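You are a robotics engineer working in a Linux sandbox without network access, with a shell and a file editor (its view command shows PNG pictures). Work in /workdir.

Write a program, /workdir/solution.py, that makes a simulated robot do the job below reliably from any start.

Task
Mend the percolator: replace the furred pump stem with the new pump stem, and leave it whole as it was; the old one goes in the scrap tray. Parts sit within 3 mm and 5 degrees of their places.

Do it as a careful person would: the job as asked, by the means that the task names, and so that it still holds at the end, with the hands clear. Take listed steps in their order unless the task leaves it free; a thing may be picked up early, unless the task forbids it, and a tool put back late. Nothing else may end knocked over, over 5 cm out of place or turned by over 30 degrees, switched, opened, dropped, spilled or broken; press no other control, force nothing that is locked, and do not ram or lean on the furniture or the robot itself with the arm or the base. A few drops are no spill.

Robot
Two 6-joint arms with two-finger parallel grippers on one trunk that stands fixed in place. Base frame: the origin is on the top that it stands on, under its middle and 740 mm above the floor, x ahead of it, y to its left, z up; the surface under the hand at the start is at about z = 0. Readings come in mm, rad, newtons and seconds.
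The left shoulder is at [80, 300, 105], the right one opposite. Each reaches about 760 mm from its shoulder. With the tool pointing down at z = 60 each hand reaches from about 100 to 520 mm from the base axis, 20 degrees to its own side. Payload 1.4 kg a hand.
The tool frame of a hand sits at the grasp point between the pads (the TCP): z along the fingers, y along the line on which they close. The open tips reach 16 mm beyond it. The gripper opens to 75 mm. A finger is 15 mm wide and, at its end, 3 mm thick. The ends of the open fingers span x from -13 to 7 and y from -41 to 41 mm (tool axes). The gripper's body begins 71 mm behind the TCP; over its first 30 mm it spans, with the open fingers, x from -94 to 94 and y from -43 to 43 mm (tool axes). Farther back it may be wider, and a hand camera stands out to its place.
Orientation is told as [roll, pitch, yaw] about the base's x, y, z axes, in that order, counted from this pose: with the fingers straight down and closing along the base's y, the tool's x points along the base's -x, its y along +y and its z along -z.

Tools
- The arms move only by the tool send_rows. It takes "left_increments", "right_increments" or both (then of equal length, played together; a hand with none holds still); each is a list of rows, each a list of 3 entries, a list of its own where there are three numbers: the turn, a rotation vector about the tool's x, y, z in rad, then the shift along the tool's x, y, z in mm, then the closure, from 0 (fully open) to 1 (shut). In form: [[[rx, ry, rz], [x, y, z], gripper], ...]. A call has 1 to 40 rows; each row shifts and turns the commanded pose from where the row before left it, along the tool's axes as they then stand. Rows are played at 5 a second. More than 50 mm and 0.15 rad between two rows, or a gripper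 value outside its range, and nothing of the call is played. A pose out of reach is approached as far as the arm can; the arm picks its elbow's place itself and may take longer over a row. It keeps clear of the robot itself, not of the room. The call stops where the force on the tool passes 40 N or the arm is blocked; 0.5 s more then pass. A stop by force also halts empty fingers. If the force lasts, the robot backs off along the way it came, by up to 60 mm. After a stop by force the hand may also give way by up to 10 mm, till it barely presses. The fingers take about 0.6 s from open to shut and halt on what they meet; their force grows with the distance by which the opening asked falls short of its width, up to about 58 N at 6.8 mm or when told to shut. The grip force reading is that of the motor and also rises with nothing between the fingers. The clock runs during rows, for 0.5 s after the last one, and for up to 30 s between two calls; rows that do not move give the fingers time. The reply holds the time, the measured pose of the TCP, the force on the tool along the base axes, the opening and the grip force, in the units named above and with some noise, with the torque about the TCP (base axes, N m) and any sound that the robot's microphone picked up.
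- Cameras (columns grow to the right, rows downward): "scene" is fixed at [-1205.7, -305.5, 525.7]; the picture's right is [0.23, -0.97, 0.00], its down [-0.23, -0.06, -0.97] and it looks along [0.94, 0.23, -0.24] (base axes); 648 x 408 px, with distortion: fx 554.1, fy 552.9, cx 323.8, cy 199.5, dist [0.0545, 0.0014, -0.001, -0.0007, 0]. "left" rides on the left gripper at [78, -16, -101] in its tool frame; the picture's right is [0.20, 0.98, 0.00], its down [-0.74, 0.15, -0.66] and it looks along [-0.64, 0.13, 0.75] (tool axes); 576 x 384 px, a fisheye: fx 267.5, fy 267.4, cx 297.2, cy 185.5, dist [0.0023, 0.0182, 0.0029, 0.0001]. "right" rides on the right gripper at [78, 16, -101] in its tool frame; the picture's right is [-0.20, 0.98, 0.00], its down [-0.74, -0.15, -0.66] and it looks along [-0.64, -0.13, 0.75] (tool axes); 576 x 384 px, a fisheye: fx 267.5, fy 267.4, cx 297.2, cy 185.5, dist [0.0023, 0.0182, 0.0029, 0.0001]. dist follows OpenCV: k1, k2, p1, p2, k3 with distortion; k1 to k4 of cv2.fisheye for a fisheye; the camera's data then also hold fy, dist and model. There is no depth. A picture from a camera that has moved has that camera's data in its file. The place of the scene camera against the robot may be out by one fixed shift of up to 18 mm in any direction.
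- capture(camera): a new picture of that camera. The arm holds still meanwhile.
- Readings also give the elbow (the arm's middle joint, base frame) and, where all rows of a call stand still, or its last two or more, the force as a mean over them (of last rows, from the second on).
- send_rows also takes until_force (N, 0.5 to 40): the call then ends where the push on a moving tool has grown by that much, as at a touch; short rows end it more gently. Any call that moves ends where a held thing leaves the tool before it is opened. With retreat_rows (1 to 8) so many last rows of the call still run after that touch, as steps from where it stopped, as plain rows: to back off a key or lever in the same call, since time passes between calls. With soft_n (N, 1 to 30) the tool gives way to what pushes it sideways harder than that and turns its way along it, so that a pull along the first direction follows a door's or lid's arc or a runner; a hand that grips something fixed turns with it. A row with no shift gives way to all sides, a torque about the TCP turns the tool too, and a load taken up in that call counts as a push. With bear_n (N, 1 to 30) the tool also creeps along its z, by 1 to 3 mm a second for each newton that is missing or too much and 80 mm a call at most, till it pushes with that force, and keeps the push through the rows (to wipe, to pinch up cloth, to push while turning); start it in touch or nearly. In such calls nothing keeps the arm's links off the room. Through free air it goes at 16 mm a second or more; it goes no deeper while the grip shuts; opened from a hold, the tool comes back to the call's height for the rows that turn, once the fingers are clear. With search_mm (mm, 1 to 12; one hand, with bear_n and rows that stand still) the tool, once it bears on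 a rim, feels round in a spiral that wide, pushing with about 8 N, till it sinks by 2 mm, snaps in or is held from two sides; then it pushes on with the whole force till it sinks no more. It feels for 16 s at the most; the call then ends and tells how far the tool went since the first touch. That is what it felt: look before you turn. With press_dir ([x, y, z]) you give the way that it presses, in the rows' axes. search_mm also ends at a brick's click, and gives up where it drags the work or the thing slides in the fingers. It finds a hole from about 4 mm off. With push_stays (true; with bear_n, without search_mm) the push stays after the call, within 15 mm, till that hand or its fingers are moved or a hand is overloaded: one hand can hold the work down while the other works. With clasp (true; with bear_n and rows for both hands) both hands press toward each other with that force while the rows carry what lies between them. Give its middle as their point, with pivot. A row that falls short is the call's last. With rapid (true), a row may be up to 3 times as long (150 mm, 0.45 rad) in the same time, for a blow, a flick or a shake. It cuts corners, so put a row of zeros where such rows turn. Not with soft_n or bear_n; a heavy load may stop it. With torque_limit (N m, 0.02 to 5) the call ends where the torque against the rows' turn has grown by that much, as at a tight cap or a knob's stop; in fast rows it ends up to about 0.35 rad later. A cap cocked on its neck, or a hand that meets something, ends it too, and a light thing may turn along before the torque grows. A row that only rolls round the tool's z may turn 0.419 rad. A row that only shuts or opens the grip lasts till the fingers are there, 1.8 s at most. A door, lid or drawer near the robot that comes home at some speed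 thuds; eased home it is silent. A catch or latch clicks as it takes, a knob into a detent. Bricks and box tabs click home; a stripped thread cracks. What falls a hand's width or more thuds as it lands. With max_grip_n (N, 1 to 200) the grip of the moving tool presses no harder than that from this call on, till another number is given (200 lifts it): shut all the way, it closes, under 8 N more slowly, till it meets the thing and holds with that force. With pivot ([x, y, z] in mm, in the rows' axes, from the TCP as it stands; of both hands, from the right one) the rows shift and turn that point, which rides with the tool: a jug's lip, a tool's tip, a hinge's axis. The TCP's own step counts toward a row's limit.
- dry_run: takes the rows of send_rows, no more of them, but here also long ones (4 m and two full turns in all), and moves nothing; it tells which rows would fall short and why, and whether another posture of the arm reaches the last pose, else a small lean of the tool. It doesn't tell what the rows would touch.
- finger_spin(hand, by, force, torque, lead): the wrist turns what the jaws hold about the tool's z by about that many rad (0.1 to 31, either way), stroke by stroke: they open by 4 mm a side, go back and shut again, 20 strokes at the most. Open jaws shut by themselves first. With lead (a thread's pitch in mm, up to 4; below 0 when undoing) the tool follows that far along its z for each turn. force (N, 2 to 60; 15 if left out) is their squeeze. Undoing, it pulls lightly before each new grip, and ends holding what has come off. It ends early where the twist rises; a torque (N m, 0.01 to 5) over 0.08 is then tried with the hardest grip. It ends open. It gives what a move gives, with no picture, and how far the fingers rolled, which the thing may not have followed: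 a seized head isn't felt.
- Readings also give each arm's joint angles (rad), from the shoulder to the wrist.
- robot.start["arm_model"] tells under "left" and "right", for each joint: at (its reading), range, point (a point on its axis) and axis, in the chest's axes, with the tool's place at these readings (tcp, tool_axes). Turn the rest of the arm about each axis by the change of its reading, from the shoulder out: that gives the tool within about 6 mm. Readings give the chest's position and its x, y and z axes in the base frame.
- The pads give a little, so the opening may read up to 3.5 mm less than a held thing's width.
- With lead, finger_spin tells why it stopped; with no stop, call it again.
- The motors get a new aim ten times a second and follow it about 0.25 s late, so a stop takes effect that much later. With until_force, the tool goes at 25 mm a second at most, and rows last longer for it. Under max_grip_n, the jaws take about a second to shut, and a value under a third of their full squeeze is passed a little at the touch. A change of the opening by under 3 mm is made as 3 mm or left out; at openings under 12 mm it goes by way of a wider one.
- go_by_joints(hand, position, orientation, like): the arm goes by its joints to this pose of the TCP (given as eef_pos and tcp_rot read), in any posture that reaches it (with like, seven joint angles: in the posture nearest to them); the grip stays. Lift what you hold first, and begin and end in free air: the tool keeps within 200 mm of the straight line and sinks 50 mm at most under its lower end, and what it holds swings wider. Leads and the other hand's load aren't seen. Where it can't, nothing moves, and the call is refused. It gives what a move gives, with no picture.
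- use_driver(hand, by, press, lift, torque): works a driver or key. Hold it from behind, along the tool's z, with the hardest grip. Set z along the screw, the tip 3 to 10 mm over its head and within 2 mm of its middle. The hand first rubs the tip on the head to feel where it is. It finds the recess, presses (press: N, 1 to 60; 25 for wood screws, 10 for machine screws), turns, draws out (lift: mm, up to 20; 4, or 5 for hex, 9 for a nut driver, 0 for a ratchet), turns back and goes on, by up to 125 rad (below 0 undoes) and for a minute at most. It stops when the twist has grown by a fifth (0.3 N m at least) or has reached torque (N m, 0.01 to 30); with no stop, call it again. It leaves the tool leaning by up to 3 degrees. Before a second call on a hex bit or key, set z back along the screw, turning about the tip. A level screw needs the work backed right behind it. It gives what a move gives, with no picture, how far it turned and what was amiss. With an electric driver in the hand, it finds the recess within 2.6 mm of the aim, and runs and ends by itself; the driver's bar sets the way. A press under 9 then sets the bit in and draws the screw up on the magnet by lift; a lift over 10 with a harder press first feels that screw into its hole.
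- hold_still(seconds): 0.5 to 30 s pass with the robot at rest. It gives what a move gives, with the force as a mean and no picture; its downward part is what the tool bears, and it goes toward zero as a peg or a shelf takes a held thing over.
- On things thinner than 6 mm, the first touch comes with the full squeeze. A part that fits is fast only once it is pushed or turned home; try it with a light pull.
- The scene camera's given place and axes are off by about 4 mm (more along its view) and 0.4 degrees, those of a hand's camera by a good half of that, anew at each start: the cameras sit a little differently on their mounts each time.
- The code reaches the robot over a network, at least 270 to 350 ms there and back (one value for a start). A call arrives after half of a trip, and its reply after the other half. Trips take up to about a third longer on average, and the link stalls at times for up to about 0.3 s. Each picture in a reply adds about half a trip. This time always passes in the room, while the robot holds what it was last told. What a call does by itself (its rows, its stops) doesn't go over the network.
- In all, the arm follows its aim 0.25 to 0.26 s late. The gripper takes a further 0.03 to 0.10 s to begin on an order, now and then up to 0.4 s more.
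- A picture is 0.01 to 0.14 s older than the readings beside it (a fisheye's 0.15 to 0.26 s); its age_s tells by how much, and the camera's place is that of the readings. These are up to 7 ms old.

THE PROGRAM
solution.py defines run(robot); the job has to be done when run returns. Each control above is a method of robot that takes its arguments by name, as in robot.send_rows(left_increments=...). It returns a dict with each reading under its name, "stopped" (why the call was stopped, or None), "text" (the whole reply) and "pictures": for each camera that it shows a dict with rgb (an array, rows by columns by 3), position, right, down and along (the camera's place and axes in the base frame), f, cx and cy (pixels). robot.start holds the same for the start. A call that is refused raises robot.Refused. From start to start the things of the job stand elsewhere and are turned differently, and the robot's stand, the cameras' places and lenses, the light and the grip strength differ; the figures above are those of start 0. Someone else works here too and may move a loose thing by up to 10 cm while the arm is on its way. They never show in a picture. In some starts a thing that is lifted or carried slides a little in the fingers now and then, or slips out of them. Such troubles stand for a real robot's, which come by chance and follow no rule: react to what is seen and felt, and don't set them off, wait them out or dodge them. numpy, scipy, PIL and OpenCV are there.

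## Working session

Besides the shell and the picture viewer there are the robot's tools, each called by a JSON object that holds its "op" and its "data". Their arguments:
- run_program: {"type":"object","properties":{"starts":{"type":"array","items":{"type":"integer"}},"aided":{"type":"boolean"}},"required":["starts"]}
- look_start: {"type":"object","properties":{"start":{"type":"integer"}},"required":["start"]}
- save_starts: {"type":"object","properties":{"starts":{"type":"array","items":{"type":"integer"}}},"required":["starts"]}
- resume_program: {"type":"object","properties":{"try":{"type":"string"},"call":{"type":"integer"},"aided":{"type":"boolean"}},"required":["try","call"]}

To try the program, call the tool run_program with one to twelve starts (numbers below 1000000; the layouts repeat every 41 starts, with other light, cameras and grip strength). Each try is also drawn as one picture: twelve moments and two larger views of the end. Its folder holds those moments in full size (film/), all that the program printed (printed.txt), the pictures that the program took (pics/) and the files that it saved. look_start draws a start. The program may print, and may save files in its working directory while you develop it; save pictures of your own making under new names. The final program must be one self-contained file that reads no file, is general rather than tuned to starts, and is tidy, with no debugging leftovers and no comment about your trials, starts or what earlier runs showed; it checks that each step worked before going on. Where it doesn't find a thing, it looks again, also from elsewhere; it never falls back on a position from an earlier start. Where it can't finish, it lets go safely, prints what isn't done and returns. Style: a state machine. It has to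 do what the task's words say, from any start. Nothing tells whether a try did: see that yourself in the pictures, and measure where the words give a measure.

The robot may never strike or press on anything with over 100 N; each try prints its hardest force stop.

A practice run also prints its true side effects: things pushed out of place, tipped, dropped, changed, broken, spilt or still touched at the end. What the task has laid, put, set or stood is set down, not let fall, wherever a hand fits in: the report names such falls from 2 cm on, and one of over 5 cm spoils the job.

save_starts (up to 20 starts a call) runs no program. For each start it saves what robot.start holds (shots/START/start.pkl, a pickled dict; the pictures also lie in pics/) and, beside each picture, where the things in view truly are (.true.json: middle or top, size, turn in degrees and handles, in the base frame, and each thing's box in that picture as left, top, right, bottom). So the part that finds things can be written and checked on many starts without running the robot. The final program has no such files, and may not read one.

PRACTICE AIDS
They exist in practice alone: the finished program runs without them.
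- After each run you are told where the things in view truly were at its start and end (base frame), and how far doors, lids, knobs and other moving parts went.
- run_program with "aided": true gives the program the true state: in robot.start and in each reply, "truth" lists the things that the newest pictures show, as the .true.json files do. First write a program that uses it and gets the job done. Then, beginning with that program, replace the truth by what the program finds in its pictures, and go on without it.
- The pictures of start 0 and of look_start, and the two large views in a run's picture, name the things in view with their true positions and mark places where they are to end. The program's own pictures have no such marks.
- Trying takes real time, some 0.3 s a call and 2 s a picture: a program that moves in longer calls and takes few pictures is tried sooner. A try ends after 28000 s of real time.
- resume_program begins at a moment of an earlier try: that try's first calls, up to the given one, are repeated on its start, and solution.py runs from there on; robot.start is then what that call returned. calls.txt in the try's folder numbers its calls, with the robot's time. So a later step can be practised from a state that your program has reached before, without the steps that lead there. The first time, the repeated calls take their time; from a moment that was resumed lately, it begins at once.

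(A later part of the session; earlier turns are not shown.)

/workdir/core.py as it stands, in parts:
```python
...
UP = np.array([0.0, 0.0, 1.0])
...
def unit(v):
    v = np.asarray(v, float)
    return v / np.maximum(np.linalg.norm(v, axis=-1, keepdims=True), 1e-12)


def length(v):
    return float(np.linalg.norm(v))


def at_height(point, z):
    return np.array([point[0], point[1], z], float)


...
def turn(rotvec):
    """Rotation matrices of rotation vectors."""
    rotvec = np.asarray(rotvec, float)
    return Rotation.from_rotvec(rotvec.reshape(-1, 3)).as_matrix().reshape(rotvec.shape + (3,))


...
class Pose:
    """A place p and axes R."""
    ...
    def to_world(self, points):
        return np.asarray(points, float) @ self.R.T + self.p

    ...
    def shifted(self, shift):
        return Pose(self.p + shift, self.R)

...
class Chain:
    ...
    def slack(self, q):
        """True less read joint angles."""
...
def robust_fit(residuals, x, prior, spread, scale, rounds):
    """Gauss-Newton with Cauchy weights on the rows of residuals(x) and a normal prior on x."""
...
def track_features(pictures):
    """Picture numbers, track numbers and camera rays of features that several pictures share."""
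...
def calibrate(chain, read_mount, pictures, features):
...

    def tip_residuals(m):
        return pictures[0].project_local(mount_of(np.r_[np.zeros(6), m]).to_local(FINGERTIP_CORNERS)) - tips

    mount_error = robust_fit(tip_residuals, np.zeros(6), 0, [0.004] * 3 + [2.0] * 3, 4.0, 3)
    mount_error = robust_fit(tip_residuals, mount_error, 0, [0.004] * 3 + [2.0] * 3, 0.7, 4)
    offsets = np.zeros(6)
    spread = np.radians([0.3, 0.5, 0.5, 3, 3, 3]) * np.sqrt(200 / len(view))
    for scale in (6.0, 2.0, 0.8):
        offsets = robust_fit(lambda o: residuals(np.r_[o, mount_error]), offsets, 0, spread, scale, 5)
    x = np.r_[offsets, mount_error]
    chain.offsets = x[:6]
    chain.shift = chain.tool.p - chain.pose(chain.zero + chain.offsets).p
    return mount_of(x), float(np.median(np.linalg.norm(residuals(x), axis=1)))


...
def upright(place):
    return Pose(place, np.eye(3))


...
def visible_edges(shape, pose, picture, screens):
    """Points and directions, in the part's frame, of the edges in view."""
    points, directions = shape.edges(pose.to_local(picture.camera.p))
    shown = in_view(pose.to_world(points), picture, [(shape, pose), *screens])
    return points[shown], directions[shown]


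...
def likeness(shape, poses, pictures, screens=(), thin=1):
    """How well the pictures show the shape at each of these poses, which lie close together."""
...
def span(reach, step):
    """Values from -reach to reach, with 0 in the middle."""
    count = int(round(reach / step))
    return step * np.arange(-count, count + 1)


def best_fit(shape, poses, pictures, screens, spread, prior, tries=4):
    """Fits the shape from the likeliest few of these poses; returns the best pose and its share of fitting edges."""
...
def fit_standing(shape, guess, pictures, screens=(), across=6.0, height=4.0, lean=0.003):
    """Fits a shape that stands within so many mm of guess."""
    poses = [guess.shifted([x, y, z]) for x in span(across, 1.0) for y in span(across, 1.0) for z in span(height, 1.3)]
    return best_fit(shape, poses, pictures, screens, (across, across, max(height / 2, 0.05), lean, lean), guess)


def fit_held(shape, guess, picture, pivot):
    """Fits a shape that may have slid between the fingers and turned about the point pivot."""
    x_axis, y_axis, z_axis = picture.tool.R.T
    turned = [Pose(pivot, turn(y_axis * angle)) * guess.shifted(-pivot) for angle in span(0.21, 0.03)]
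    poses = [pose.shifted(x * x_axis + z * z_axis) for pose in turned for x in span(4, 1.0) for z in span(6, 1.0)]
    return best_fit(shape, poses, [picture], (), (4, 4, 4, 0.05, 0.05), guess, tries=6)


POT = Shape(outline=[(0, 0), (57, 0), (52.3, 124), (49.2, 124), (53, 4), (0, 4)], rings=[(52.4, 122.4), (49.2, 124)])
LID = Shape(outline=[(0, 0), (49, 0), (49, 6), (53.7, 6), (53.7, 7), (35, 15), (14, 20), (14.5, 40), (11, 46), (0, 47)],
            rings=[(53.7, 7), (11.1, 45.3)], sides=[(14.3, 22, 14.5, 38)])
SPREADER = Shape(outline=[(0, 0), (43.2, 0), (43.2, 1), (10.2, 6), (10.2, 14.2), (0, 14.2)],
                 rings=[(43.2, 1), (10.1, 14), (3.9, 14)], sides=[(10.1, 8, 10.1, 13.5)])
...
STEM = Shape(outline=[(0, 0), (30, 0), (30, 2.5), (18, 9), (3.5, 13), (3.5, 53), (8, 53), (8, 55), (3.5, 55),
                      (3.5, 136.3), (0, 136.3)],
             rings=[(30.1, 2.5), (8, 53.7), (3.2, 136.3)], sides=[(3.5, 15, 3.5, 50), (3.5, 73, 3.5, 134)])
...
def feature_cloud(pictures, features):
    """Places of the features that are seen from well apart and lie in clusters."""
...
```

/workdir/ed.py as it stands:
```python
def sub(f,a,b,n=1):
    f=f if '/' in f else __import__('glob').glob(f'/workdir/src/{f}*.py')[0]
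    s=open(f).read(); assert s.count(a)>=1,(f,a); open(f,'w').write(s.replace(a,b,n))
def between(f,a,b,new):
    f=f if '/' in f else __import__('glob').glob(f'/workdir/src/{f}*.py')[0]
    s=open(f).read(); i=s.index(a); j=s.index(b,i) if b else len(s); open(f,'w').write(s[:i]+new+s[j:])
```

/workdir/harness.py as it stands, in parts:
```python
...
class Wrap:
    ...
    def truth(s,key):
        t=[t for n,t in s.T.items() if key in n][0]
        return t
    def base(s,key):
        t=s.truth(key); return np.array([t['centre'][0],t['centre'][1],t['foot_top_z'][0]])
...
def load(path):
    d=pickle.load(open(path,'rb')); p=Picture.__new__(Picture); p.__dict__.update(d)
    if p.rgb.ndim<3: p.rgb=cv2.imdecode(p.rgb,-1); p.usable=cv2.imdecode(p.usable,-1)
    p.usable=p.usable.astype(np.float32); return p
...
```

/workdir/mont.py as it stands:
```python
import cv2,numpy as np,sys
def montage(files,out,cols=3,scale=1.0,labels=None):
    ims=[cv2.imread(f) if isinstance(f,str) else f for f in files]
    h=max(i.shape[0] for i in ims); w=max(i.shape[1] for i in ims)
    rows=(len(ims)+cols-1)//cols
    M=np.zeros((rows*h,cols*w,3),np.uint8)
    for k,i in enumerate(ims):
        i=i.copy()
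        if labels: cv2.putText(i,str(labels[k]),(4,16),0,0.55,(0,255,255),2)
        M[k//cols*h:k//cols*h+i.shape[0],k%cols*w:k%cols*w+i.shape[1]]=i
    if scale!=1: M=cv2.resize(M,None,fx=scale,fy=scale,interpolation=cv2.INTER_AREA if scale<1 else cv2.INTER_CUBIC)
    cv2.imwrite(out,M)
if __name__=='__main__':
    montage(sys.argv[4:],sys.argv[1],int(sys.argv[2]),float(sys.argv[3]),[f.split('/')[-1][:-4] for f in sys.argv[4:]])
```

```bash
cd /workdir && cat devjob.py harness.py ed.py stub.sh lg.sh build.py vf.py; cat t_off.py
```

```text
"""dev only: runs the Job with logs, picture dumps and checkpoints. conf.json: {"ck":path,"stop":n}"""
import harness,core,functools,sys,traceback
from harness import *
KEY={'pot':'percolator pot','lid':'percolator lid','spreader plate':'spreader','basket':'grounds','spring':'spring','furred stem':'furred','new stem':'new pump'}
W=None;J=None
def true_base(name):
    try: t=W.truth(KEY[name])
    except IndexError: return None
    p=np.array([*t['centre'][:2],t['foot_top_z'][0]],float)
    if name=='pot': p-=6*heading(np.radians(t['yaw']))
    return p
def nearest(shape,pose):
    c=[(n,true_base(n)) for n in KEY if {'pot':POT,'lid':LID,'spreader plate':SPREADER,'basket':BASKET,'spring':SPRING}.get(n,STEM) is shape]
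    c=[(n,p) for n,p in c if p is not None]
    if not c: return '?',''
    n,p=min(c,key=lambda e:length(e[1]-pose.p)); return n,f"err {pose.p-p} tilt {W.truth(KEY[n])['tilt']}"
SH={id(v):k for k,v in vars(core).items() if isinstance(v,Shape)}
depth=[0]
def spy(name):
    f=getattr(core,name)
    def g(shape,*a,**k):
        depth[0]+=1
        try: r=f(shape,*a,**k)
        finally: depth[0]-=1
        if not depth[0]:
            n,e=nearest(shape,r[0]); W.log(f'   {name[:8]} {SH[id(shape)]} {r[0].p} lean {np.degrees(r[0].R[:2,2])} q {r[1]:.2f} {e}')
            with open('fits.pkl','ab') as o: pickle.dump((W.last,name,SH[id(shape)],r[0],r[1]),o)
        return r
    setattr(core,name,g)
for n in('fit_standing','fit_held','search_standing'): spy(n)
_fh=core.find_handle
_cal=core.calibrate
def cal(chain,m,P,F):
    r=_cal(chain,m,P,F); W.log('   cal',len(F[0]),'%.2f'%r[1],np.degrees(chain.offsets),chain.shift); return r
core.calibrate=cal
def fh(*a):
    r=_fh(*a)
    try: W.log(f"   handle {np.degrees(r[0]):.1f} dark {r[1]:.2f} err {np.degrees(wrap(r[0]-np.radians(W.truth('percolator pot')['yaw']))):.1f}")
    except IndexError: pass
    return r
core.find_handle=fh
_look=Arm.look
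def look(a):
    p=_look(a); W.last=W.n
    if J.pictures or a.chain.offsets.any(): dump(p,str(W.n))
    return p
Arm.look=look
_play=Arm.play
def play(a,*x,**k):
    try: return _play(a,*x,**k)
    finally:
        e=np.degrees(a.command.angle_to(a.read_pose))
        if e>1.3 or length(a.lag)>6: W.log(f'   ?? command off {e:.1f} deg, lag {a.lag}')
Arm.play=play
_feel=Arm.feel
def feel(a,*x,**k):
    r=_feel(a,*x,**k)
    if r: W.log(f'   feel short {r:.1f}')
    return r
Arm.feel=feel
def run(robot):
    global W,J
    conf=json.load(open('/workdir/conf.json'))
    if conf.get('ck'):
        W,(J,state)=restore(robot,'/workdir/'+conf['ck'])
        fresh=Bench(J.arms)
        for p,f in zip(J.bench.parts,fresh.parts): p.__dict__.update({k:v for k,v in f.__dict__.items() if k not in('host','place','shifts','lying','astray') or k not in p.__dict__})
        for o,f in((J,Job.__new__(Job)),): pass
        state=conf.get('state',state)
    else: W=Wrap(robot); J=Job(W); state='survey'
    count=[0]
    for name in STATES:
        def wrapped(self,f=getattr(Job,name),name=name):
            m=self.move
            if name=='locate' and not os.path.exists('p/sl0.pkl'):
                for a in self.arms:
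                    for i,p in enumerate([p for p in self.pictures if p.arm is a][:10]): dump(p,f's{a.side[0]}{i}')
                P=self.pictures; self.pictures=[]; save(W,(self,name),f'{W.n}'); self.pictures=P
                if conf.get('stop',99)<0: return None
            if name in('choose','align','recover'):
                if name=='choose':
                    self.pictures=[]; count[0]+=1
                save(W,(self,name),f'{W.n}'); W.pt()
                if count[0]>conf.get('stop',99): return None
            W.log(f'== {name} call {W.n}',*([m.arm.side,m.part.name,'->',m.host.name if m.host else m.spot,'pitch',m.pitch,'swings',np.degrees([m.take_swing,m.give_swing])] if m and name in('approach','reach_handle') else []))
            if name=='seat':
                held=(m.arm.pose*self.grip).p; th=true_base(m.part.name); tt=true_base(m.host.name)
                if th is not None and tt is not None:
                    d=(held-th)-(self.target-tt); d=turn([0,0,-(m.arm.outward(self.target)+m.give_swing)])@d
                    W.log(f'   REL {m.part.name.split()[0]} out {d[0]:.1f} side {d[1]:.1f} pitch {m.pitch} nudge {self.nudges}')
            try: return f(self)
            except Exception as e: W.log('!! ',name,repr(e)); raise
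        wrapped.__name__=name; setattr(Job,name,wrapped)
    try: J.run(getattr(J,state))
    except SystemExit: pass
    W.pt()
    if 'truth' in robot.start and conf.get('final',1):
        W.log('END',W.n,W.t)
STATES=[n for n in 'survey locate look_round choose reach_handle take_handle approach grasp lift set_down align find_host seek seat press_lid release check recover give_up finish'.split() if hasattr(Job,n)]
"""dev only: logging wrapper, picture dumps, checkpoints"""
import pickle,copyreg,os,time,numpy as np,json
import core
from core import *
np.set_printoptions(suppress=True,linewidth=200,precision=1)
def _state(self):
    return {k:v for k,v in self.__dict__.items() if k not in('tones','slopes','hues','edges')}
Picture.__getstate__=_state
class Wrap:
    def __init__(s,robot): s.bind(robot); s.n=0; s.last=0; s.T={}; s.t=0; s.upd(robot.start)
    def bind(s,robot): s.r=robot; s.start=robot.start; s.Refused=robot.Refused; s.f=open('log.txt','a',buffering=1)
    def __getstate__(s): return {'n':s.n,'T':s.T,'t':s.t,'last':s.last}
    def __setstate__(s,d): s.__dict__.update(d)
    def log(s,*a): print(*a,file=s.f)
    def upd(s,r):
        for t in r.get('truth') or []: s.T[t['name']]=t
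    def truth(s,key):
        t=[t for n,t in s.T.items() if key in n][0]
        return t
    def base(s,key):
        t=s.truth(key); return np.array([t['centre'][0],t['centre'][1],t['foot_top_z'][0]])
    def pt(s):
        s.log('   T',' | '.join('%s %s %s t%s'%(n.split()[0][:5]+n.split()[-1][:4],t['centre'][:2],t['foot_top_z'],t['tilt']) for n,t in s.T.items() if 'centre' in t and not any(k in n for k in('leaflet','can'))))
    def call(s,name,**kw):
        r=getattr(s.r,name)(**kw); s.n+=1; s.upd(r)
        if name in('capture',): s.log(s.n,'capture',kw['camera']); return r
        if name=='dry_run': s.log(s.n,'dry',r['text'][:300].replace('\n',' / ')); return r
        extra=[l for l in r['text'].split('\n') if not l.startswith(('left_','right_','chest','time_s','stops so far','left joints','right joints'))]
        s.t=r['time_s']
        for h in('left','right'):
            if h+'_increments' in kw or kw.get('hand')==h:
                s.log(s.n,name[:4],h[0],len(kw.get(h+'_increments',[])),{k:v for k,v in kw.items() if 'incr' not in k} or '','t',r['time_s'],r[h+'_eef_pos'],'F',r[h+'_contact_force'],'w',r[h+'_width'],r[h+'_grip_force'],*[e.replace('the force on the tool changed by as much as was asked; the commanded pose now lies on the row\'s line, as far along as the tool got','TOUCH')[:200] for e in extra])
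        return r
    def __getattr__(s,name):
        if name in('send_rows','capture','dry_run','hold_still','go_by_joints'): return lambda **kw: s.call(name,**kw)
def dump(p,name):
    d=_state(p).copy(); a=d.pop('arm'); d['side']=a.side; d['width']=a.width; d['T']=dict(a.robot.T); d['usable']=cv2.imencode('.png',d['usable'].astype(np.uint8))[1]; d['rgb']=cv2.imencode('.png',d['rgb'])[1]
    os.makedirs('p',exist_ok=True); pickle.dump(d,open(f'p/{name}.pkl','wb'))
def load(path):
    d=pickle.load(open(path,'rb')); p=Picture.__new__(Picture); p.__dict__.update(d)
    if p.rgb.ndim<3: p.rgb=cv2.imdecode(p.rgb,-1); p.usable=cv2.imdecode(p.usable,-1)
    p.usable=p.usable.astype(np.float32); return p
def save(W,obj,name): pickle.dump((W,obj),open(f'ck_{name}.pkl','wb')); W.log('CHECKPOINT',name,'call',W.n)
def restore(robot,path):
    W,obj=pickle.load(open(path,'rb')); W.bind(robot); return W,obj
def sub(f,a,b,n=1):
    f=f if '/' in f else __import__('glob').glob(f'/workdir/src/{f}*.py')[0]
    s=open(f).read(); assert s.count(a)>=1,(f,a); open(f,'w').write(s.replace(a,b,n))
def between(f,a,b,new):
    f=f if '/' in f else __import__('glob').glob(f'/workdir/src/{f}*.py')[0]
    s=open(f).read(); i=s.index(a); j=s.index(b,i) if b else len(s); open(f,'w').write(s[:i]+new+s[j:])
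#!/bin/bash
# stub.sh module : dev stub as solution.py (after an import check)
cd /workdir; python build.py && printf "import sys; sys.path.insert(0,'/workdir')\nfrom $1 import run\n" > solution.py && (cd /tmp && python -c "import runpy; print('ok',runpy.run_path('/workdir/solution.py')['run'])")
#!/bin/bash
# lg.sh RUN_startS fromcall tocall [width] [egrep -v pattern]
f=$(ls -d /workdir/runs/0*$1 | tail -1)/log.txt
awk -v a=${2:-0} -v b=${3:-99999} '/^[0-9]+ /{n=$1} n>=a&&n<=b' $f | grep -Ev "capture|CHECKP|${5:-   T }" | sed "s/{'until_force': /uf/;s/{'max_grip_n': /mg/;s/}//;s/ send / /;s/ t [0-9.]* / /;s/stopped in row/row/;s/(left hand): //;s/(right hand): //;s/, /,/g" | cut -c1-${4:-170}
import glob,sys
def source():
    return '\n\n'.join(open(f).read() for f in sorted(glob.glob('/workdir/src/*.py')))
def make(out='/workdir/core.py'): open(out,'w').write(source())
if __name__=='__main__': make(*sys.argv[1:])
"""vf.py RUN_startS cols zoom size call[:SHAPE] ... : pictures with the fits made on them -> v/m.png (zoom 0: whole picture)"""
import sys,glob,core
from dims import *
def fits(d):
    F=[];f=open(d+'/fits.pkl','rb')
    while True:
        try: F.append(pickle.load(f))
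        except EOFError: return F
def rundir(r): return sorted(glob.glob('/workdir/runs/0*'+r))[-1]
if __name__=='__main__':
    k=float(sys.argv[3]);size=int(sys.argv[4]);O=[];L=[]
    for a in sys.argv[5:]:
        d=rundir(sys.argv[1])
        if '/' in a: r,a=a.split('/'); d=rundir(r)
        n,*w=a.split(':');p=load(f'{d}/p/{n}.pkl')
        items=[(getattr(core,s),pose) for c,_,s,pose,q in fits(d) if c==int(n)] if 'raw' not in w else []
        if not size or not items:
            im=cv2.resize(np.ascontiguousarray(p.rgb[:,:,::-1]),None,fx=k,fy=k,interpolation=cv2.INTER_CUBIC)
            for i,(sh,pose) in enumerate(items):
                for u in p.project(pose.to_world(visible_edges(sh,pose,p,[])[0])): cv2.circle(im,tuple(((u+.5)*k*8-4).astype(int).tolist()),6,[(0,0,255),(0,255,255),(255,0,255)][i%3],-1,cv2.LINE_AA,3)
            im=np.ascontiguousarray(im[::-1,::-1])
            if size: c=np.array(im.shape[1::-1])*[.5,.68]; x,y=(c-size*k/2).astype(int); y=min(y,im.shape[0]-int(size*k)); im=im[y:y+int(size*k),x:x+int(size*k)]
            O.append(im)
        else:
            if w: items.sort(key=lambda it:it[0] is not getattr(core,w[0]))
            O.append(draw(p,items,int(k),size))
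        L.append(a)
    montage(O,'v/m.png',int(sys.argv[2]),1,L)
from harness import *
import glob,sys
for d in sys.argv[1:]:
    W,(J,st)=pickle.load(open(sorted(glob.glob(d+'/ck_*.pkl'),key=lambda f:int(f.split('_')[-1][:-4]))[0],'rb'))
    t=W.truth('percolator lid'); lid=upright(np.array([*t['centre'][:2],119.]))
    t=W.truth('new pump'); stem=upright(np.array([*t['centre'][:2],0.]))
    for a in J.arms:
        E=[]
        for f in glob.glob(f'{d}/p/s{a.side[0]}*.pkl'):
            p=load(f)
            for sh,g in((LID,lid),(STEM,stem)):
                if len(visible_edges(sh,g,p,[(POT,upright(at_height(lid.p,0)))]*(sh is STEM))[0])>(70 if sh is LID else 100) and length(p.camera.p-g.p)<420:
                    pose,q=fit_standing(sh,g,[p],(),across=9,height=8)
                    if q>.6:E.append(pose.p-g.p)
        if E: print(d[5:],a.side[0],np.degrees(a.chain.offsets),a.chain.shift,len(E),'err',np.median(E,axis=0))
```

```bash
cd /workdir && echo '{}' > conf.json && ls runs | tr '\n' ' ' && cat t_15.py && cat t_search.py && time python t_off.py runs/026_start* runs/025_start* 2>&1 | cut -c1-140
```

```text
002_start1 005_start2 006_start2 007_start2 008_start2 009_start2 010_start2 011_start2 011_start28 011_start6 012_start6 013_start6 014_start6 015_start6 016_start6 017_start6 019_start0 019_start13 019_start16 019_start22 019_start26 019_start8 020_start8 021_start0 021_start6 021_start8 022_start0 022_start6 022_start8 023_start0 023_start6 023_start8 024_start13 024_start2 024_start22 024_start26 024_start3 024_start30 025_start1 025_start10 025_start11 025_start12 025_start14 025_start15 025_start16 025_start17 025_start4 025_start5 025_start7 025_start9 026_start15 026_start18 026_start19 026_start20 026_start21 026_start23 from harness import *
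import glob,sys
d=sys.argv[1]
W,(J,st)=pickle.load(open(sorted(glob.glob(d+'/ck_*.pkl'))[0],'rb'))
for a in J.arms: print(a.side,np.degrees(a.chain.offsets),a.chain.shift,(a.read_mount.inverse()*a.mount).p,np.degrees(turn_of((a.read_mount.inverse()*a.mount).R)))
t=W.truth('percolator lid'); lid=upright(np.array([*t['centre'][:2],119.]))
t=W.truth('new pump'); stem=upright(np.array([*t['centre'][:2],0.]))
for n in sys.argv[2:]:
    p=load(f'{d}/p/{n}.pkl'); o=f'{n} {p.side}'
    for sh,g in((LID,lid),(STEM,stem)):
        k=len(visible_edges(sh,g,p,[])[0])
        if k>30:
            pose,q=fit_standing(sh,g,[p],(),across=15,height=8); o+=f' | {k} {pose.p-g.p} {q:.2f}'
        else: o+=' | -'
    print(o)
import sys,time
from harness import *
from mont import montage
def pics(d):
    P=[load(f'{d}/p/s{s}{i}.pkl') for s in 'lr' for i in range(10)]
    for p in P: p.arm=sys.intern(p.side)
    T={}
    for p in P[10:]+P[:10]: T.update(p.T)
    return P,T
O=[]
for d in sys.argv[1:]:
    P,T=pics(d); t0=time.time()
    lid,q=search_standing(LID,119,np.array([300,0,0]),450,P); t1=time.time()
    pot=upright(at_height(lid.p,0)); scr=[(POT,pot),(LID,lid)]
    st,qs=search_standing(STEM,0,np.array([300,0,0]),450,P,scr); t2=time.time()
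    h,qh=find_handle(pot,P,np.radians(np.arange(0,360,2.)))
    tr,qt=find_tray(np.array([300,0,0]),450,P,scr); t3=time.time()
    C=Chart(np.array([200,0,0]),750,8.); B=bare_table(C,P,scr+[(STEM,st)]); t4=time.time()
    cl=np.concatenate([feature_cloud(Q,track_features(Q)) for Q in(P[:10],P[10:])])
    print(d[5:],'lid',lid.p[:2]-T['percolator lid']['centre'][:2],'%.1f %.2f'%(lid.p[2],q),'stem',st.p[:2]-T['new pump stem']['centre'][:2],'%.1f %.2f'%(st.p[2],qs),'handle %.1f %.2f'%(np.degrees(wrap(h-np.radians(T['percolator pot']['yaw']))),qh),
      'tray',tr.p[:2]-T['scrap tray']['centre'][:2],'%.0f %.2f'%((np.degrees(bearing(tr.R[:,0]))-T['scrap tray']['yaw']+90)%180-90,qt),np.diff([t0,t1,t2,t3,t4]))
    im=cv2.resize(np.dstack([B*90+40]*3).astype(np.uint8)[::-1,::-1],None,fx=3,fy=3,interpolation=cv2.INTER_NEAREST)
    def px(p): return (int((C.points[-1,-1,1]-p[1])/8*3+1),int((C.points[-1,-1,0]-p[0])/8*3+1))
    for p in cl:
        if p[2]>15 and p[2]<450: cv2.circle(im,px(p),1,(0,int(min(255,p[2])),255),-1)
    for p,r in((lid.p,58),(st.p,30),((80,300),40),((80,-300),40),((0,0),50)): cv2.circle(im,px(p),int(r*3/8),(255,255,0))
    for n in('percolator leaflet','scrap tray','coffee can'):
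        t=T[n];a=np.radians(t['yaw']);c=np.array(t['centre']);u,v=heading(a)*t['size'][0]/2,heading(a+np.pi/2)*t['size'][1]/2
        cv2.polylines(im,[np.array([px(c+u+v),px(c+u-v),px(c-u-v),px(c-u+v)])],True,(0,255,0))
    O.append(im)
montage(O,'v/m.png',3,1,sys.argv[1:])
026_start15 l [-0.  -0.8 -0.4  0.3  2.3  3.6] [ 0.1 -3.8 -5.7] 6 err [  9.6   4.2 -11.8]
026_start15 r [-0.  -0.1  0.2 -2.   0.4 -1.6] [-7.4  2.4  1.5] 6 err [ 0.1 -1.  -2. ]
026_start18 l [ 0.  -0.1  0.4  1.9 -1.6 -1.9] [ 9.6  3.1 -0.4] 7 err [-1.3  0.9 -0.3]
026_start18 r [ 0.  -0.2  0.2 -0.4 -2.   2.1] [-0.8 -7.5 -0.4] 5 err [-2.  -1.6 -3.8]
026_start19 l [ 0.  -0.4  0.2 -2.8 -0.4 -0.9] [-10.6   0.6   0.5] 6 err [-0.3 -0.5 -3. ]
026_start19 r [ 0.   0.3  0.2 -1.7 -1.   0. ] [-6.3 -2.9  3.7] 1 err [-3.7  2.5  0.6]
026_start20 l [ 0.   0.4 -0.7  2.   0.   1.1] [ 5.7  0.8 -1.8] 11 err [ 0.5 -0.3 -6. ]
026_start20 r [-0.   0.2  0.3  0.6  0.5 -1.8] [3.5 2.8 1.6] 4 err [-0.9  5.8 -2.5]
026_start21 l [ 0.  -0.3 -0.2  1.7 -0.3 -1.2] [ 6.6  0.1 -3.5] 4 err [-0.2  0.5 -2.5]
026_start21 r [ 0.  -0.3 -0.6  5.3  2.7  3. ] [19.8  5.7 -8.4] 8 err [ 5.8  0.9 -6.7]
026_start23 l [ 0.   0.8  0.2 -0.1 -0.9  3.8] [0.1 5.5 5.3] 9 err [-4.7  0.7  1.9]
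026_start23 r [-0.   0.4 -0.2  1.1 -1.4  0.1] [ 3.5 -4.1  0.2] 5 err [-3.4  0.6 -2.5]
025_start1 l [ 0.   0.2 -0.3  0.8  1.7  0.1] [ 2.3 -4.9 -0.5] 8 err [ 2.3 -0.3 -5. ]
025_start1 r [ 0.   0.   0.5  4.5 -1.3 -0.5] [20.7 -3.4 -2.5] 5 err [-0.8  2.2 -5.1]
025_start10 l [ 0.  -0.1  0.2 -0.8  2.1  2.3] [-2.5 -4.3  0.9] 7 err [ 0.8  0.8 -3.2]
025_start10 r [ 0.  -0.1 -0.1  1.2 -1.5 -3.9] [ 4.8 -1.4 -1.7] 1 err [ 1.2 -0.9 -3.4]
025_start11 l [-0.   0.4  0.3  3.1 -1.3 -0.2] [13.8  3.5  0.6] 9 err [-1.   0.5 -1.6]
025_start11 r [-0.   0.2 -0.3  2.4 -0.8 -0.1] [ 9.  -2.1 -1.6] 7 err [ 0.5 -0.1 -7.7]
025_start12 l [ 0.   0.4 -0.1 -1.2  0.4 -2.7] [-5.5 -3.2  2.9] 7 err [-0.2  0.4 -1.5]
025_start12 r [-0.  -0.1 -0.2 -0.2  0.9 -4.6] [-1.7  6.1 -0.8] 6 err [ 1.   0.4 -4.4]
025_start14 l [ 0.  -0.1  0.  -1.4 -0.7 -1.8] [-5.7  0.9  0.8] 11 err [-1.1  1.3 -1.7]
025_start14 r [ 0.   0.2  0.7 -3.8 -3.1 -2. ] [-13.4  -7.5   6.4] 5 err [-5.1  0.5 -1.6]
025_start16 l [-0.   0.3 -0.3  4.  -0.1 -0.6] [15.5 -0.4 -3.5] 8 err [ 1.3  1.5 -4.8]
025_start17 l [-0.   0.9 -0.2  1.1  3.5 -2. ] [  3.6 -11.6   3. ] 10 err [ 1.3 -3.6  0.2]
025_start17 r [-0.   0.2  0.3 -1.1  1.  -0.8] [-3.2  3.6  2.9] 6 err [-1.1  1.8 -1.6]
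025_start4 l [-0.  -0.3 -0.2 -2.9 -0.8  1.5] [-12.9   3.4  -0.9] 10 err [-2.   1.7 -3.6]
025_start4 r [ 0.   0.   0.2  1.8 -2.2 -0. ] [ 8.3 -6.3 -0.7] 10 err [-5.3 -1.8 -4.4]
025_start5 l [-0.   0.2 -0.2  0.  -0.4 -0.1] [-0.6  1.   0.2] 9 err [-0.2  1.6 -6.5]
025_start5 r [-0.   0.4  0.3  1.  -0.3 -3.2] [5.  1.5 2.5] 1 err [-4.8  2.3 -3.8]
025_start7 l [-0.   0.1 -0.1  1.6  1.5 -0.4] [ 6.3 -4.6 -1.3] 8 err [-1.  -1.3  0.1]
025_start7 r [-0.   0.3  0.   1.4  1.1  1.8] [5.6 1.9 0.7] 5 err [ 0.9  1.5 -1.8]
025_start9 l [ 0.   0.5  0.   2.2 -0.9  2.9] [9.  4.7 0.8] 7 err [-0.2  0.5  0. ]
025_start9 r [ 0.   0.   0.3  2.8 -1.5  2. ] [12.8 -5.9 -1.3] 8 err [-1.1  0.2 -3.5]
real	0m33.983s
user	0m31.651s
sys	0m2.379s
```

```bash
cd /workdir && cat > t_plane.py <<'EOF'
from harness import *
import glob,sys
def first_ck(d): return pickle.load(open(sorted(glob.glob(d+'/ck_*.pkl'),key=lambda f:int(f.split('_')[-1][:-4]))[0],'rb'))
if __name__=='__main__':
  for d in sys.argv[1:]:
    W,(J,st)=first_ck(d)
    t=W.truth('percolator lid'); lid=upright(np.array([*t['centre'][:2],119.]))
    t=W.truth('new pump'); stem=upright(np.array([*t['centre'][:2],0.]))
    for a,cloud in zip(J.arms,J.clutter):
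        E={LID:[],STEM:[]}
        for f in glob.glob(f'{d}/p/s{a.side[0]}*.pkl'):
            p=load(f)
            for sh,g in((LID,lid),(STEM,stem)):
                if len(visible_edges(sh,g,p,[(POT,upright(at_height(lid.p,0)))]*(sh is STEM))[0])>(70 if sh is LID else 100) and length(p.camera.p-g.p)<420:
                    pose,q=fit_standing(sh,g,[p],(),across=12,height=12)
                    if q>.6:E[sh].append(pose.p-g.p)
        c=cloud[(abs(cloud[:,2])<20)&(np.linalg.norm(cloud[:,:2]-a.base[:2],axis=1)<600)]
        m=np.median(c,axis=0)
        x=robust_fit(lambda x:(c[:,2]-x[0]-(c[:,:2]-m[:2])@x[1:])[:,None],[m[2],0,0],0,[20,.02,.02],1.5,8)
        print(d[5:],a.side[0],len(c),'z %.1f'%x[0],'at',m[:2].round(),'tilt',np.degrees(x[1:]).round(2),*[f'{n} {len(E[s])} {np.median(E[s],axis=0) if E[s] else ""} plane {x[0]+(g.p[:2]-m[:2])@x[1:]:.1f} |' for n,s,g in(('lid',LID,lid),('stem',STEM,stem))])
EOF
python t_plane.py runs/026_start* runs/025_start* 2>&1 | cut -c1-170
```

```text
026_start15 l 7 z 8.8 at [491. 200.] tilt [0.  0.2] lid 6 [  9.6   4.1 -11.9] plane 8.6 | stem 0  plane 7.7 |
026_start15 r 18 z 15.4 at [ 393. -183.] tilt [0.1 0.4] lid 2 [ 1.1 -4.1  0.1] plane 17.1 | stem 4 [-0.5  0.3 -3. ] plane 15.2 |
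026_start18 l 17 z 9.5 at [474. 192.] tilt [ 1.1 -0.7] lid 6 [-1.2  1.  -0.1] plane 7.6 | stem 1 [-3.4 -4.7 -3. ] plane 7.4 |
026_start18 r 23 z 15.5 at [ 344. -302.] tilt [-0.2 -0.3] lid 2 [-2.8 -1.9 -2.9] plane 13.6 | stem 3 [-0.4 -1.3 -4.2] plane 14.8 |
026_start19 l 19 z 4.5 at [391. -42.] tilt [-0.  -0.5] lid 5 [-0.1  0.2 -2.9] plane 2.7 | stem 1 [-0.4 -4.4 -5.5] plane 3.3 |
026_start19 r 29 z 9.7 at [ 479. -171.] tilt [-2.3 -0.3] lid 0  plane 13.0 | stem 1 [-3.7  2.5  0.6] plane 24.4 |
026_start20 l 14 z 5.3 at [474. 337.] tilt [ 0.4 -1. ] lid 7 [ 1.2 -0.3 -6.1] plane 7.3 | stem 4 [-2.3 -1.9 -5.2] plane 7.9 |
026_start20 r 28 z 13.4 at [ 396. -165.] tilt [-1.4 -0.9] lid 0  plane 9.5 | stem 4 [-0.9  5.9 -2.6] plane 16.2 |
026_start21 l 9 z 9.0 at [460. 204.] tilt [0.1 0.7] lid 4 [-0.2  0.4 -2.5] plane 5.9 | stem 0  plane 3.6 |
026_start21 r 49 z 7.1 at [ 344. -283.] tilt [-0.5 -0.5] lid 4 [ 6.9  0.3 -5.3] plane 5.6 | stem 4 [ 5.   1.8 -8.6] plane 7.3 |
026_start23 l 26 z 16.0 at [447.  79.] tilt [-0.7  0.2] lid 6 [-4.1  0.9  1.6] plane 17.8 | stem 3 [-7.5  0.7  3.9] plane 19.8 |
026_start23 r 15 z 2.8 at [ 610. -314.] tilt [-0.4 -0.4] lid 1 [-1.8 -0.5 -1.6] plane 2.2 | stem 4 [-4.4  1.5 -2.8] plane 3.9 |
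025_start1 l 1 z 16.0 at [555. -13.] tilt [0. 0.] lid 5 [ 2.7  0.5 -5.5] plane 16.0 | stem 3 [ 2.  -3.7 -5. ] plane 16.0 |
025_start1 r 38 z 13.1 at [ 346. -193.] tilt [-0.5  0.4] lid 0  plane 15.4 | stem 5 [-0.8  2.4 -5.4] plane 15.8 |
025_start10 l 1 z 12.4 at [ 205. -280.] tilt [0. 0.] lid 7 [ 0.8  0.7 -3.3] plane 12.4 | stem 0  plane 12.4 |
025_start10 r 20 z 9.3 at [491. -97.] tilt [-0.6 -0.2] lid 0  plane 10.0 | stem 1 [ 1.2 -0.9 -3.5] plane 13.1 |
025_start11 l 11 z 5.6 at [528. 188.] tilt [0.  1.1] lid 7 [-0.9  0.5 -1.3] plane 4.9 | stem 2 [-3.1 -4.4 -4.8] plane 1.3 |
025_start11 r 36 z 11.5 at [ 342. -191.] tilt [-0.6 -0.1] lid 1 [ 1.  -1.1 -5.1] plane 11.0 | stem 6 [ 0.1  0.1 -8. ] plane 11.7 |
025_start12 l 23 z 15.5 at [491. 288.] tilt [1.1 0.6] lid 7 [-0.2  0.4 -1.5] plane 10.6 | stem 0  plane 6.1 |
025_start12 r 26 z 11.9 at [ 344. -184.] tilt [-0.6 -0.2] lid 2 [ 1.3 -2.1 -3. ] plane 11.2 | stem 4 [ 0.6  1.  -5.7] plane 12.8 |
025_start14 l 7 z 4.6 at [190. -76.] tilt [ 0.6 -0.2] lid 8 [-1.3  1.6 -1.7] plane 5.6 | stem 3 [-0.8 -4.3 -3.2] plane 4.8 |
025_start14 r 36 z 8.7 at [ 341. -188.] tilt [-0.4  0.5] lid 1 [-8.2 -6.9  6.4] plane 11.0 | stem 4 [-4.5  0.8 -1.8] plane 10.6 |
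025_start15 l 10 z 3.2 at [507. 228.] tilt [ 0.3 -1.3] lid 0  plane 4.0 | stem 0  plane 10.2 |
025_start15 r 17 z 17.4 at [ 514. -154.] tilt [-0.3  0.3] lid 0  plane 19.8 | stem 0  plane 18.9 |
025_start16 l 14 z 11.5 at [506. 400.] tilt [-0.1 -0.4] lid 6 [ 1.5  2.  -5.1] plane 13.4 | stem 2 [-0.9  0.8 -1.5] plane 14.1 |
025_start16 r 31 z 8.7 at [ 467. -152.] tilt [-0.6  0.5] lid 0  plane 12.8 | stem 0  plane 14.4 |
025_start17 l 25 z 5.3 at [503. 420.] tilt [ 0.4 -0.3] lid 7 [ 0.9 -3.5  0.4] plane 5.4 | stem 3 [ 3.4 -6.5 -1.4] plane 6.0 |
025_start17 r 15 z 5.1 at [439. -89.] tilt [-0.8 -0.2] lid 2 [-0.2  0.1 -1.3] plane 6.5 | stem 4 [-2.   2.7 -2.1] plane 8.4 |
025_start4 l 12 z 12.3 at [544. 286.] tilt [ 0.7 -1.1] lid 7 [-1.9  2.4 -3.3] plane 12.6 | stem 3 [-2.  -3.4 -8.4] plane 15.3 |
025_start4 r 25 z 15.7 at [ 340. -198.] tilt [-1.1 -1.2] lid 3 [-7.6 -5.   0.3] plane 10.4 | stem 7 [-3.7 -1.3 -5. ] plane 14.4 |
025_start5 l 22 z 13.6 at [181. -88.] tilt [-0.2  0.5] lid 4 [ 0.1  1.3 -7. ] plane 15.2 | stem 5 [-0.9  1.2 -6. ] plane 14.9 |
025_start5 r 17 z 10.1 at [ 496. -117.] tilt [-0.4 -0.1] lid 0  plane 10.2 | stem 1 [-4.8  2.5 -3.9] plane 11.5 |
025_start7 l 17 z 13.0 at [477. 392.] tilt [ 0.3 -1.4] lid 7 [-1.  -1.1  0.2] plane 18.9 | stem 1 [ 0.3 -6.6 -1.8] plane 23.6 |
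025_start7 r 27 z 9.2 at [ 388. -182.] tilt [-0.3 -0.1] lid 4 [ 1.1  1.4 -1.8] plane 9.1 | stem 1 [-2.5  2.1  1.1] plane 10.4 |
025_start9 l 16 z 14.2 at [486. 325.] tilt [0.2 0. ] lid 6 [-0.2  0.6  0.1] plane 13.4 | stem 1 [-1.1 -4.1 -3.4] plane 13.1 |
025_start9 r 25 z 15.9 at [ 343. -215.] tilt [-0.5  0.2] lid 2 [-1.4 -3.6  0.8] plane 17.5 | stem 6 [-1.   0.6 -4.1] plane 17.2 |
```

```bash
cd /workdir && cat > t_x.py <<'EOF'
from t_plane import *
d='runs/026_start15'
W,(J,st)=first_ck(d)
for s,c in zip('lr',J.clutter):
    print(len(c),np.histogram(c[:,2],np.arange(-30,60,4))[0])
    P=[load(f'{d}/p/s{s}{i}.pkl') for i in range(10)]
    F=track_features(P); c=feature_cloud(P,F)
    print(len(F[0]),len(c),np.histogram(c[:,2],np.arange(-30,60,4))[0])
EOF
python t_x.py; grep -n "feature_cloud" -A12 core.py | head -40
```

```text
129 [0 0 0 0 0 1 0 0 2 1 1 1 1 1 1 1 0 2 1 3 1 6]
873 129 [0 0 0 0 0 1 0 0 2 1 1 1 1 1 1 1 0 2 1 3 1 6]
334 [ 0  0  0  0  0  0  1  0  3  5  2 10  4  9  7  5  4  5  8  6  7  7]
1482 334 [ 0  0  0  0  0  0  1  0  3  5  2 10  4  9  7  5  4  5  8  6  7  7]
1001:def feature_cloud(pictures, features):
1002-    """Places of the features that are seen from well apart and lie in clusters."""
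1003-    view, track, rays = features
1004-    origins = np.array([picture.camera.p for picture in pictures])[view]
1005-    rays = (np.array([picture.camera.R for picture in pictures])[view] @ rays[:, :, None])[:, :, 0]
1006-    points = triangulate(origins, rays, track)
1007-    views = np.bincount(track)
1008-    error = np.bincount(track, np.linalg.norm(unit(points[track] - origins) - rays, axis=1)) / views
1009-    mean_ray = np.stack([np.bincount(track, rays[:, i]) / views for i in range(3)], axis=1)
1010-    points = points[(error < 0.005) & (np.linalg.norm(mean_ray, axis=1) < np.cos(0.06))]
1011-    return points[cKDTree(points).query_ball_point(points, 45, return_length=True) >= 3]
1012-
1013-
--
1557:            self.clutter.append(feature_cloud(pictures, features))
1558-            arm.aim = arm.pose
1559-            arm.move(*[arm.posed(angle, 220, 220, 22) for angle in (20, -10, -35)], arm.rest, step=35)
1560-        return self.locate
1561-
1562-    def locate(self):
1563-        """Finds the pot, the new stem and the tray in the pictures so far."""
1564-        bench, pictures, middle = self.bench, self.pictures, np.array([250.0, 0, 0])
1565-        pose, share = search_standing(LID, bench.lid.seat, middle, 450, pictures)
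1566-        if share < FOUND:
1567-            return self.look_round
1568-        bench.pot.place = upright(at_height(pose.p, 0))
1569-        bench.handle_bearing, dark = find_handle(bench.pot.place, pictures, np.radians(np.arange(0, 360, 2)))
```

```bash
cd /workdir && python - <<'EOF'
from ed import *
# calibration: wider first stage, sag at home
sub('20',"for scale in (6.0, 2.0, 0.8):","for scale in (20.0, 6.0, 2.0, 0.8):")
sub('20',"""    x = np.r_[offsets, mount_error]
    chain.offsets = x[:6]
    chain.shift = chain.tool.p - chain.pose(chain.zero + chain.offsets).p
""","""    x = np.r_[offsets, mount_error]
    chain.offsets = offsets
    chain.shift = chain.tool.p - chain.pose(chain.zero + chain.slack(chain.zero)[0]).p
""")
# held fit with slides
between('25','def fit_held','','''def fit_held(shape, guess, picture, pivot):
    """Fits a shape that may have slid down between the fingers and turned about the point pivot."""
    across = picture.tool.R[:, 1]
    level = unit(np.cross(across, UP))
    turned = [Pose(pivot, turn(across * angle)) * guess.shifted(-pivot) for angle in span(0.21, 0.03)]
    fits = []
    for slide in (0, 9, 18):
        poses = [pose.shifted(x * level + (z - slide) * UP) for pose in turned for x in span(5, 1.0) for z in span(5, 1.0)]
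        pose, share = best_fit(shape, poses, [picture], (), (4, 4, 4, 0.05, 0.05), guess.shifted(-slide * UP), tries=5)
        fits.append((share * likeness(shape, [pose], [picture])[0] * (1 - 0.005 * slide), pose, share))
    return max(fits, key=lambda fit: fit[0])[1:]
''')
EOF
cat > t_held.py <<'EOF'
from harness import *
from vf import fits
import sys,glob
KEY={'LID':['percolator lid'],'SPREADER':['spreader'],'BASKET':['grounds'],'STEM':['furred','new pump']}
PAD={'LID':7,'SPREADER':12,'BASKET':8,'STEM':4}
for d in sys.argv[1:]:
    out=[]
    for c,n,s,pose,q in fits(d):
        if n!='fit_held': continue
        p=load(f'{d}/p/{c}.pkl')
        for up in (0,12):
            new,share=fit_held(getattr(core,s),pose.shifted(up*UP),p,p.tool.to_world([0,0,PAD[s]]))
            if length(new.p-pose.p)>1.5 or q<.6: out.append(f'   {c} {s} up{up} q {q:.2f}->{share:.2f} {new.p-pose.p}')
    print(d,len([f for f in fits(d) if f[1]=='fit_held'])); print('\n'.join(out[:14]))
EOF
python build.py; time python t_held.py runs/025_start{1,5,9,11,14} 2>&1 | cut -c1-120
```

```text
runs/025_start1 19

runs/025_start5 18

runs/025_start9 18

runs/025_start11 8
   98 BASKET up0 q 0.43->0.77 [-1.3  0.4 -3.6]
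   98 BASKET up12 q 0.43->0.78 [-1.3  0.5 -3.5]
   100 BASKET up0 q 0.47->0.82 [-0.4 -0.8 -3.5]
   100 BASKET up12 q 0.47->0.80 [-0.4 -0.8 -3.5]
   105 BASKET up0 q 0.48->0.82 [-1.  -0.2 -3.3]
   105 BASKET up12 q 0.48->0.83 [-1.  -0.2 -3.3]
   110 BASKET up0 q 0.41->0.87 [-0.7  1.7 -5.6]
   110 BASKET up12 q 0.41->0.86 [-0.7  1.7 -5.6]
runs/025_start14 18

real	0m37.796s
user	0m36.913s
sys	0m0.907s
```

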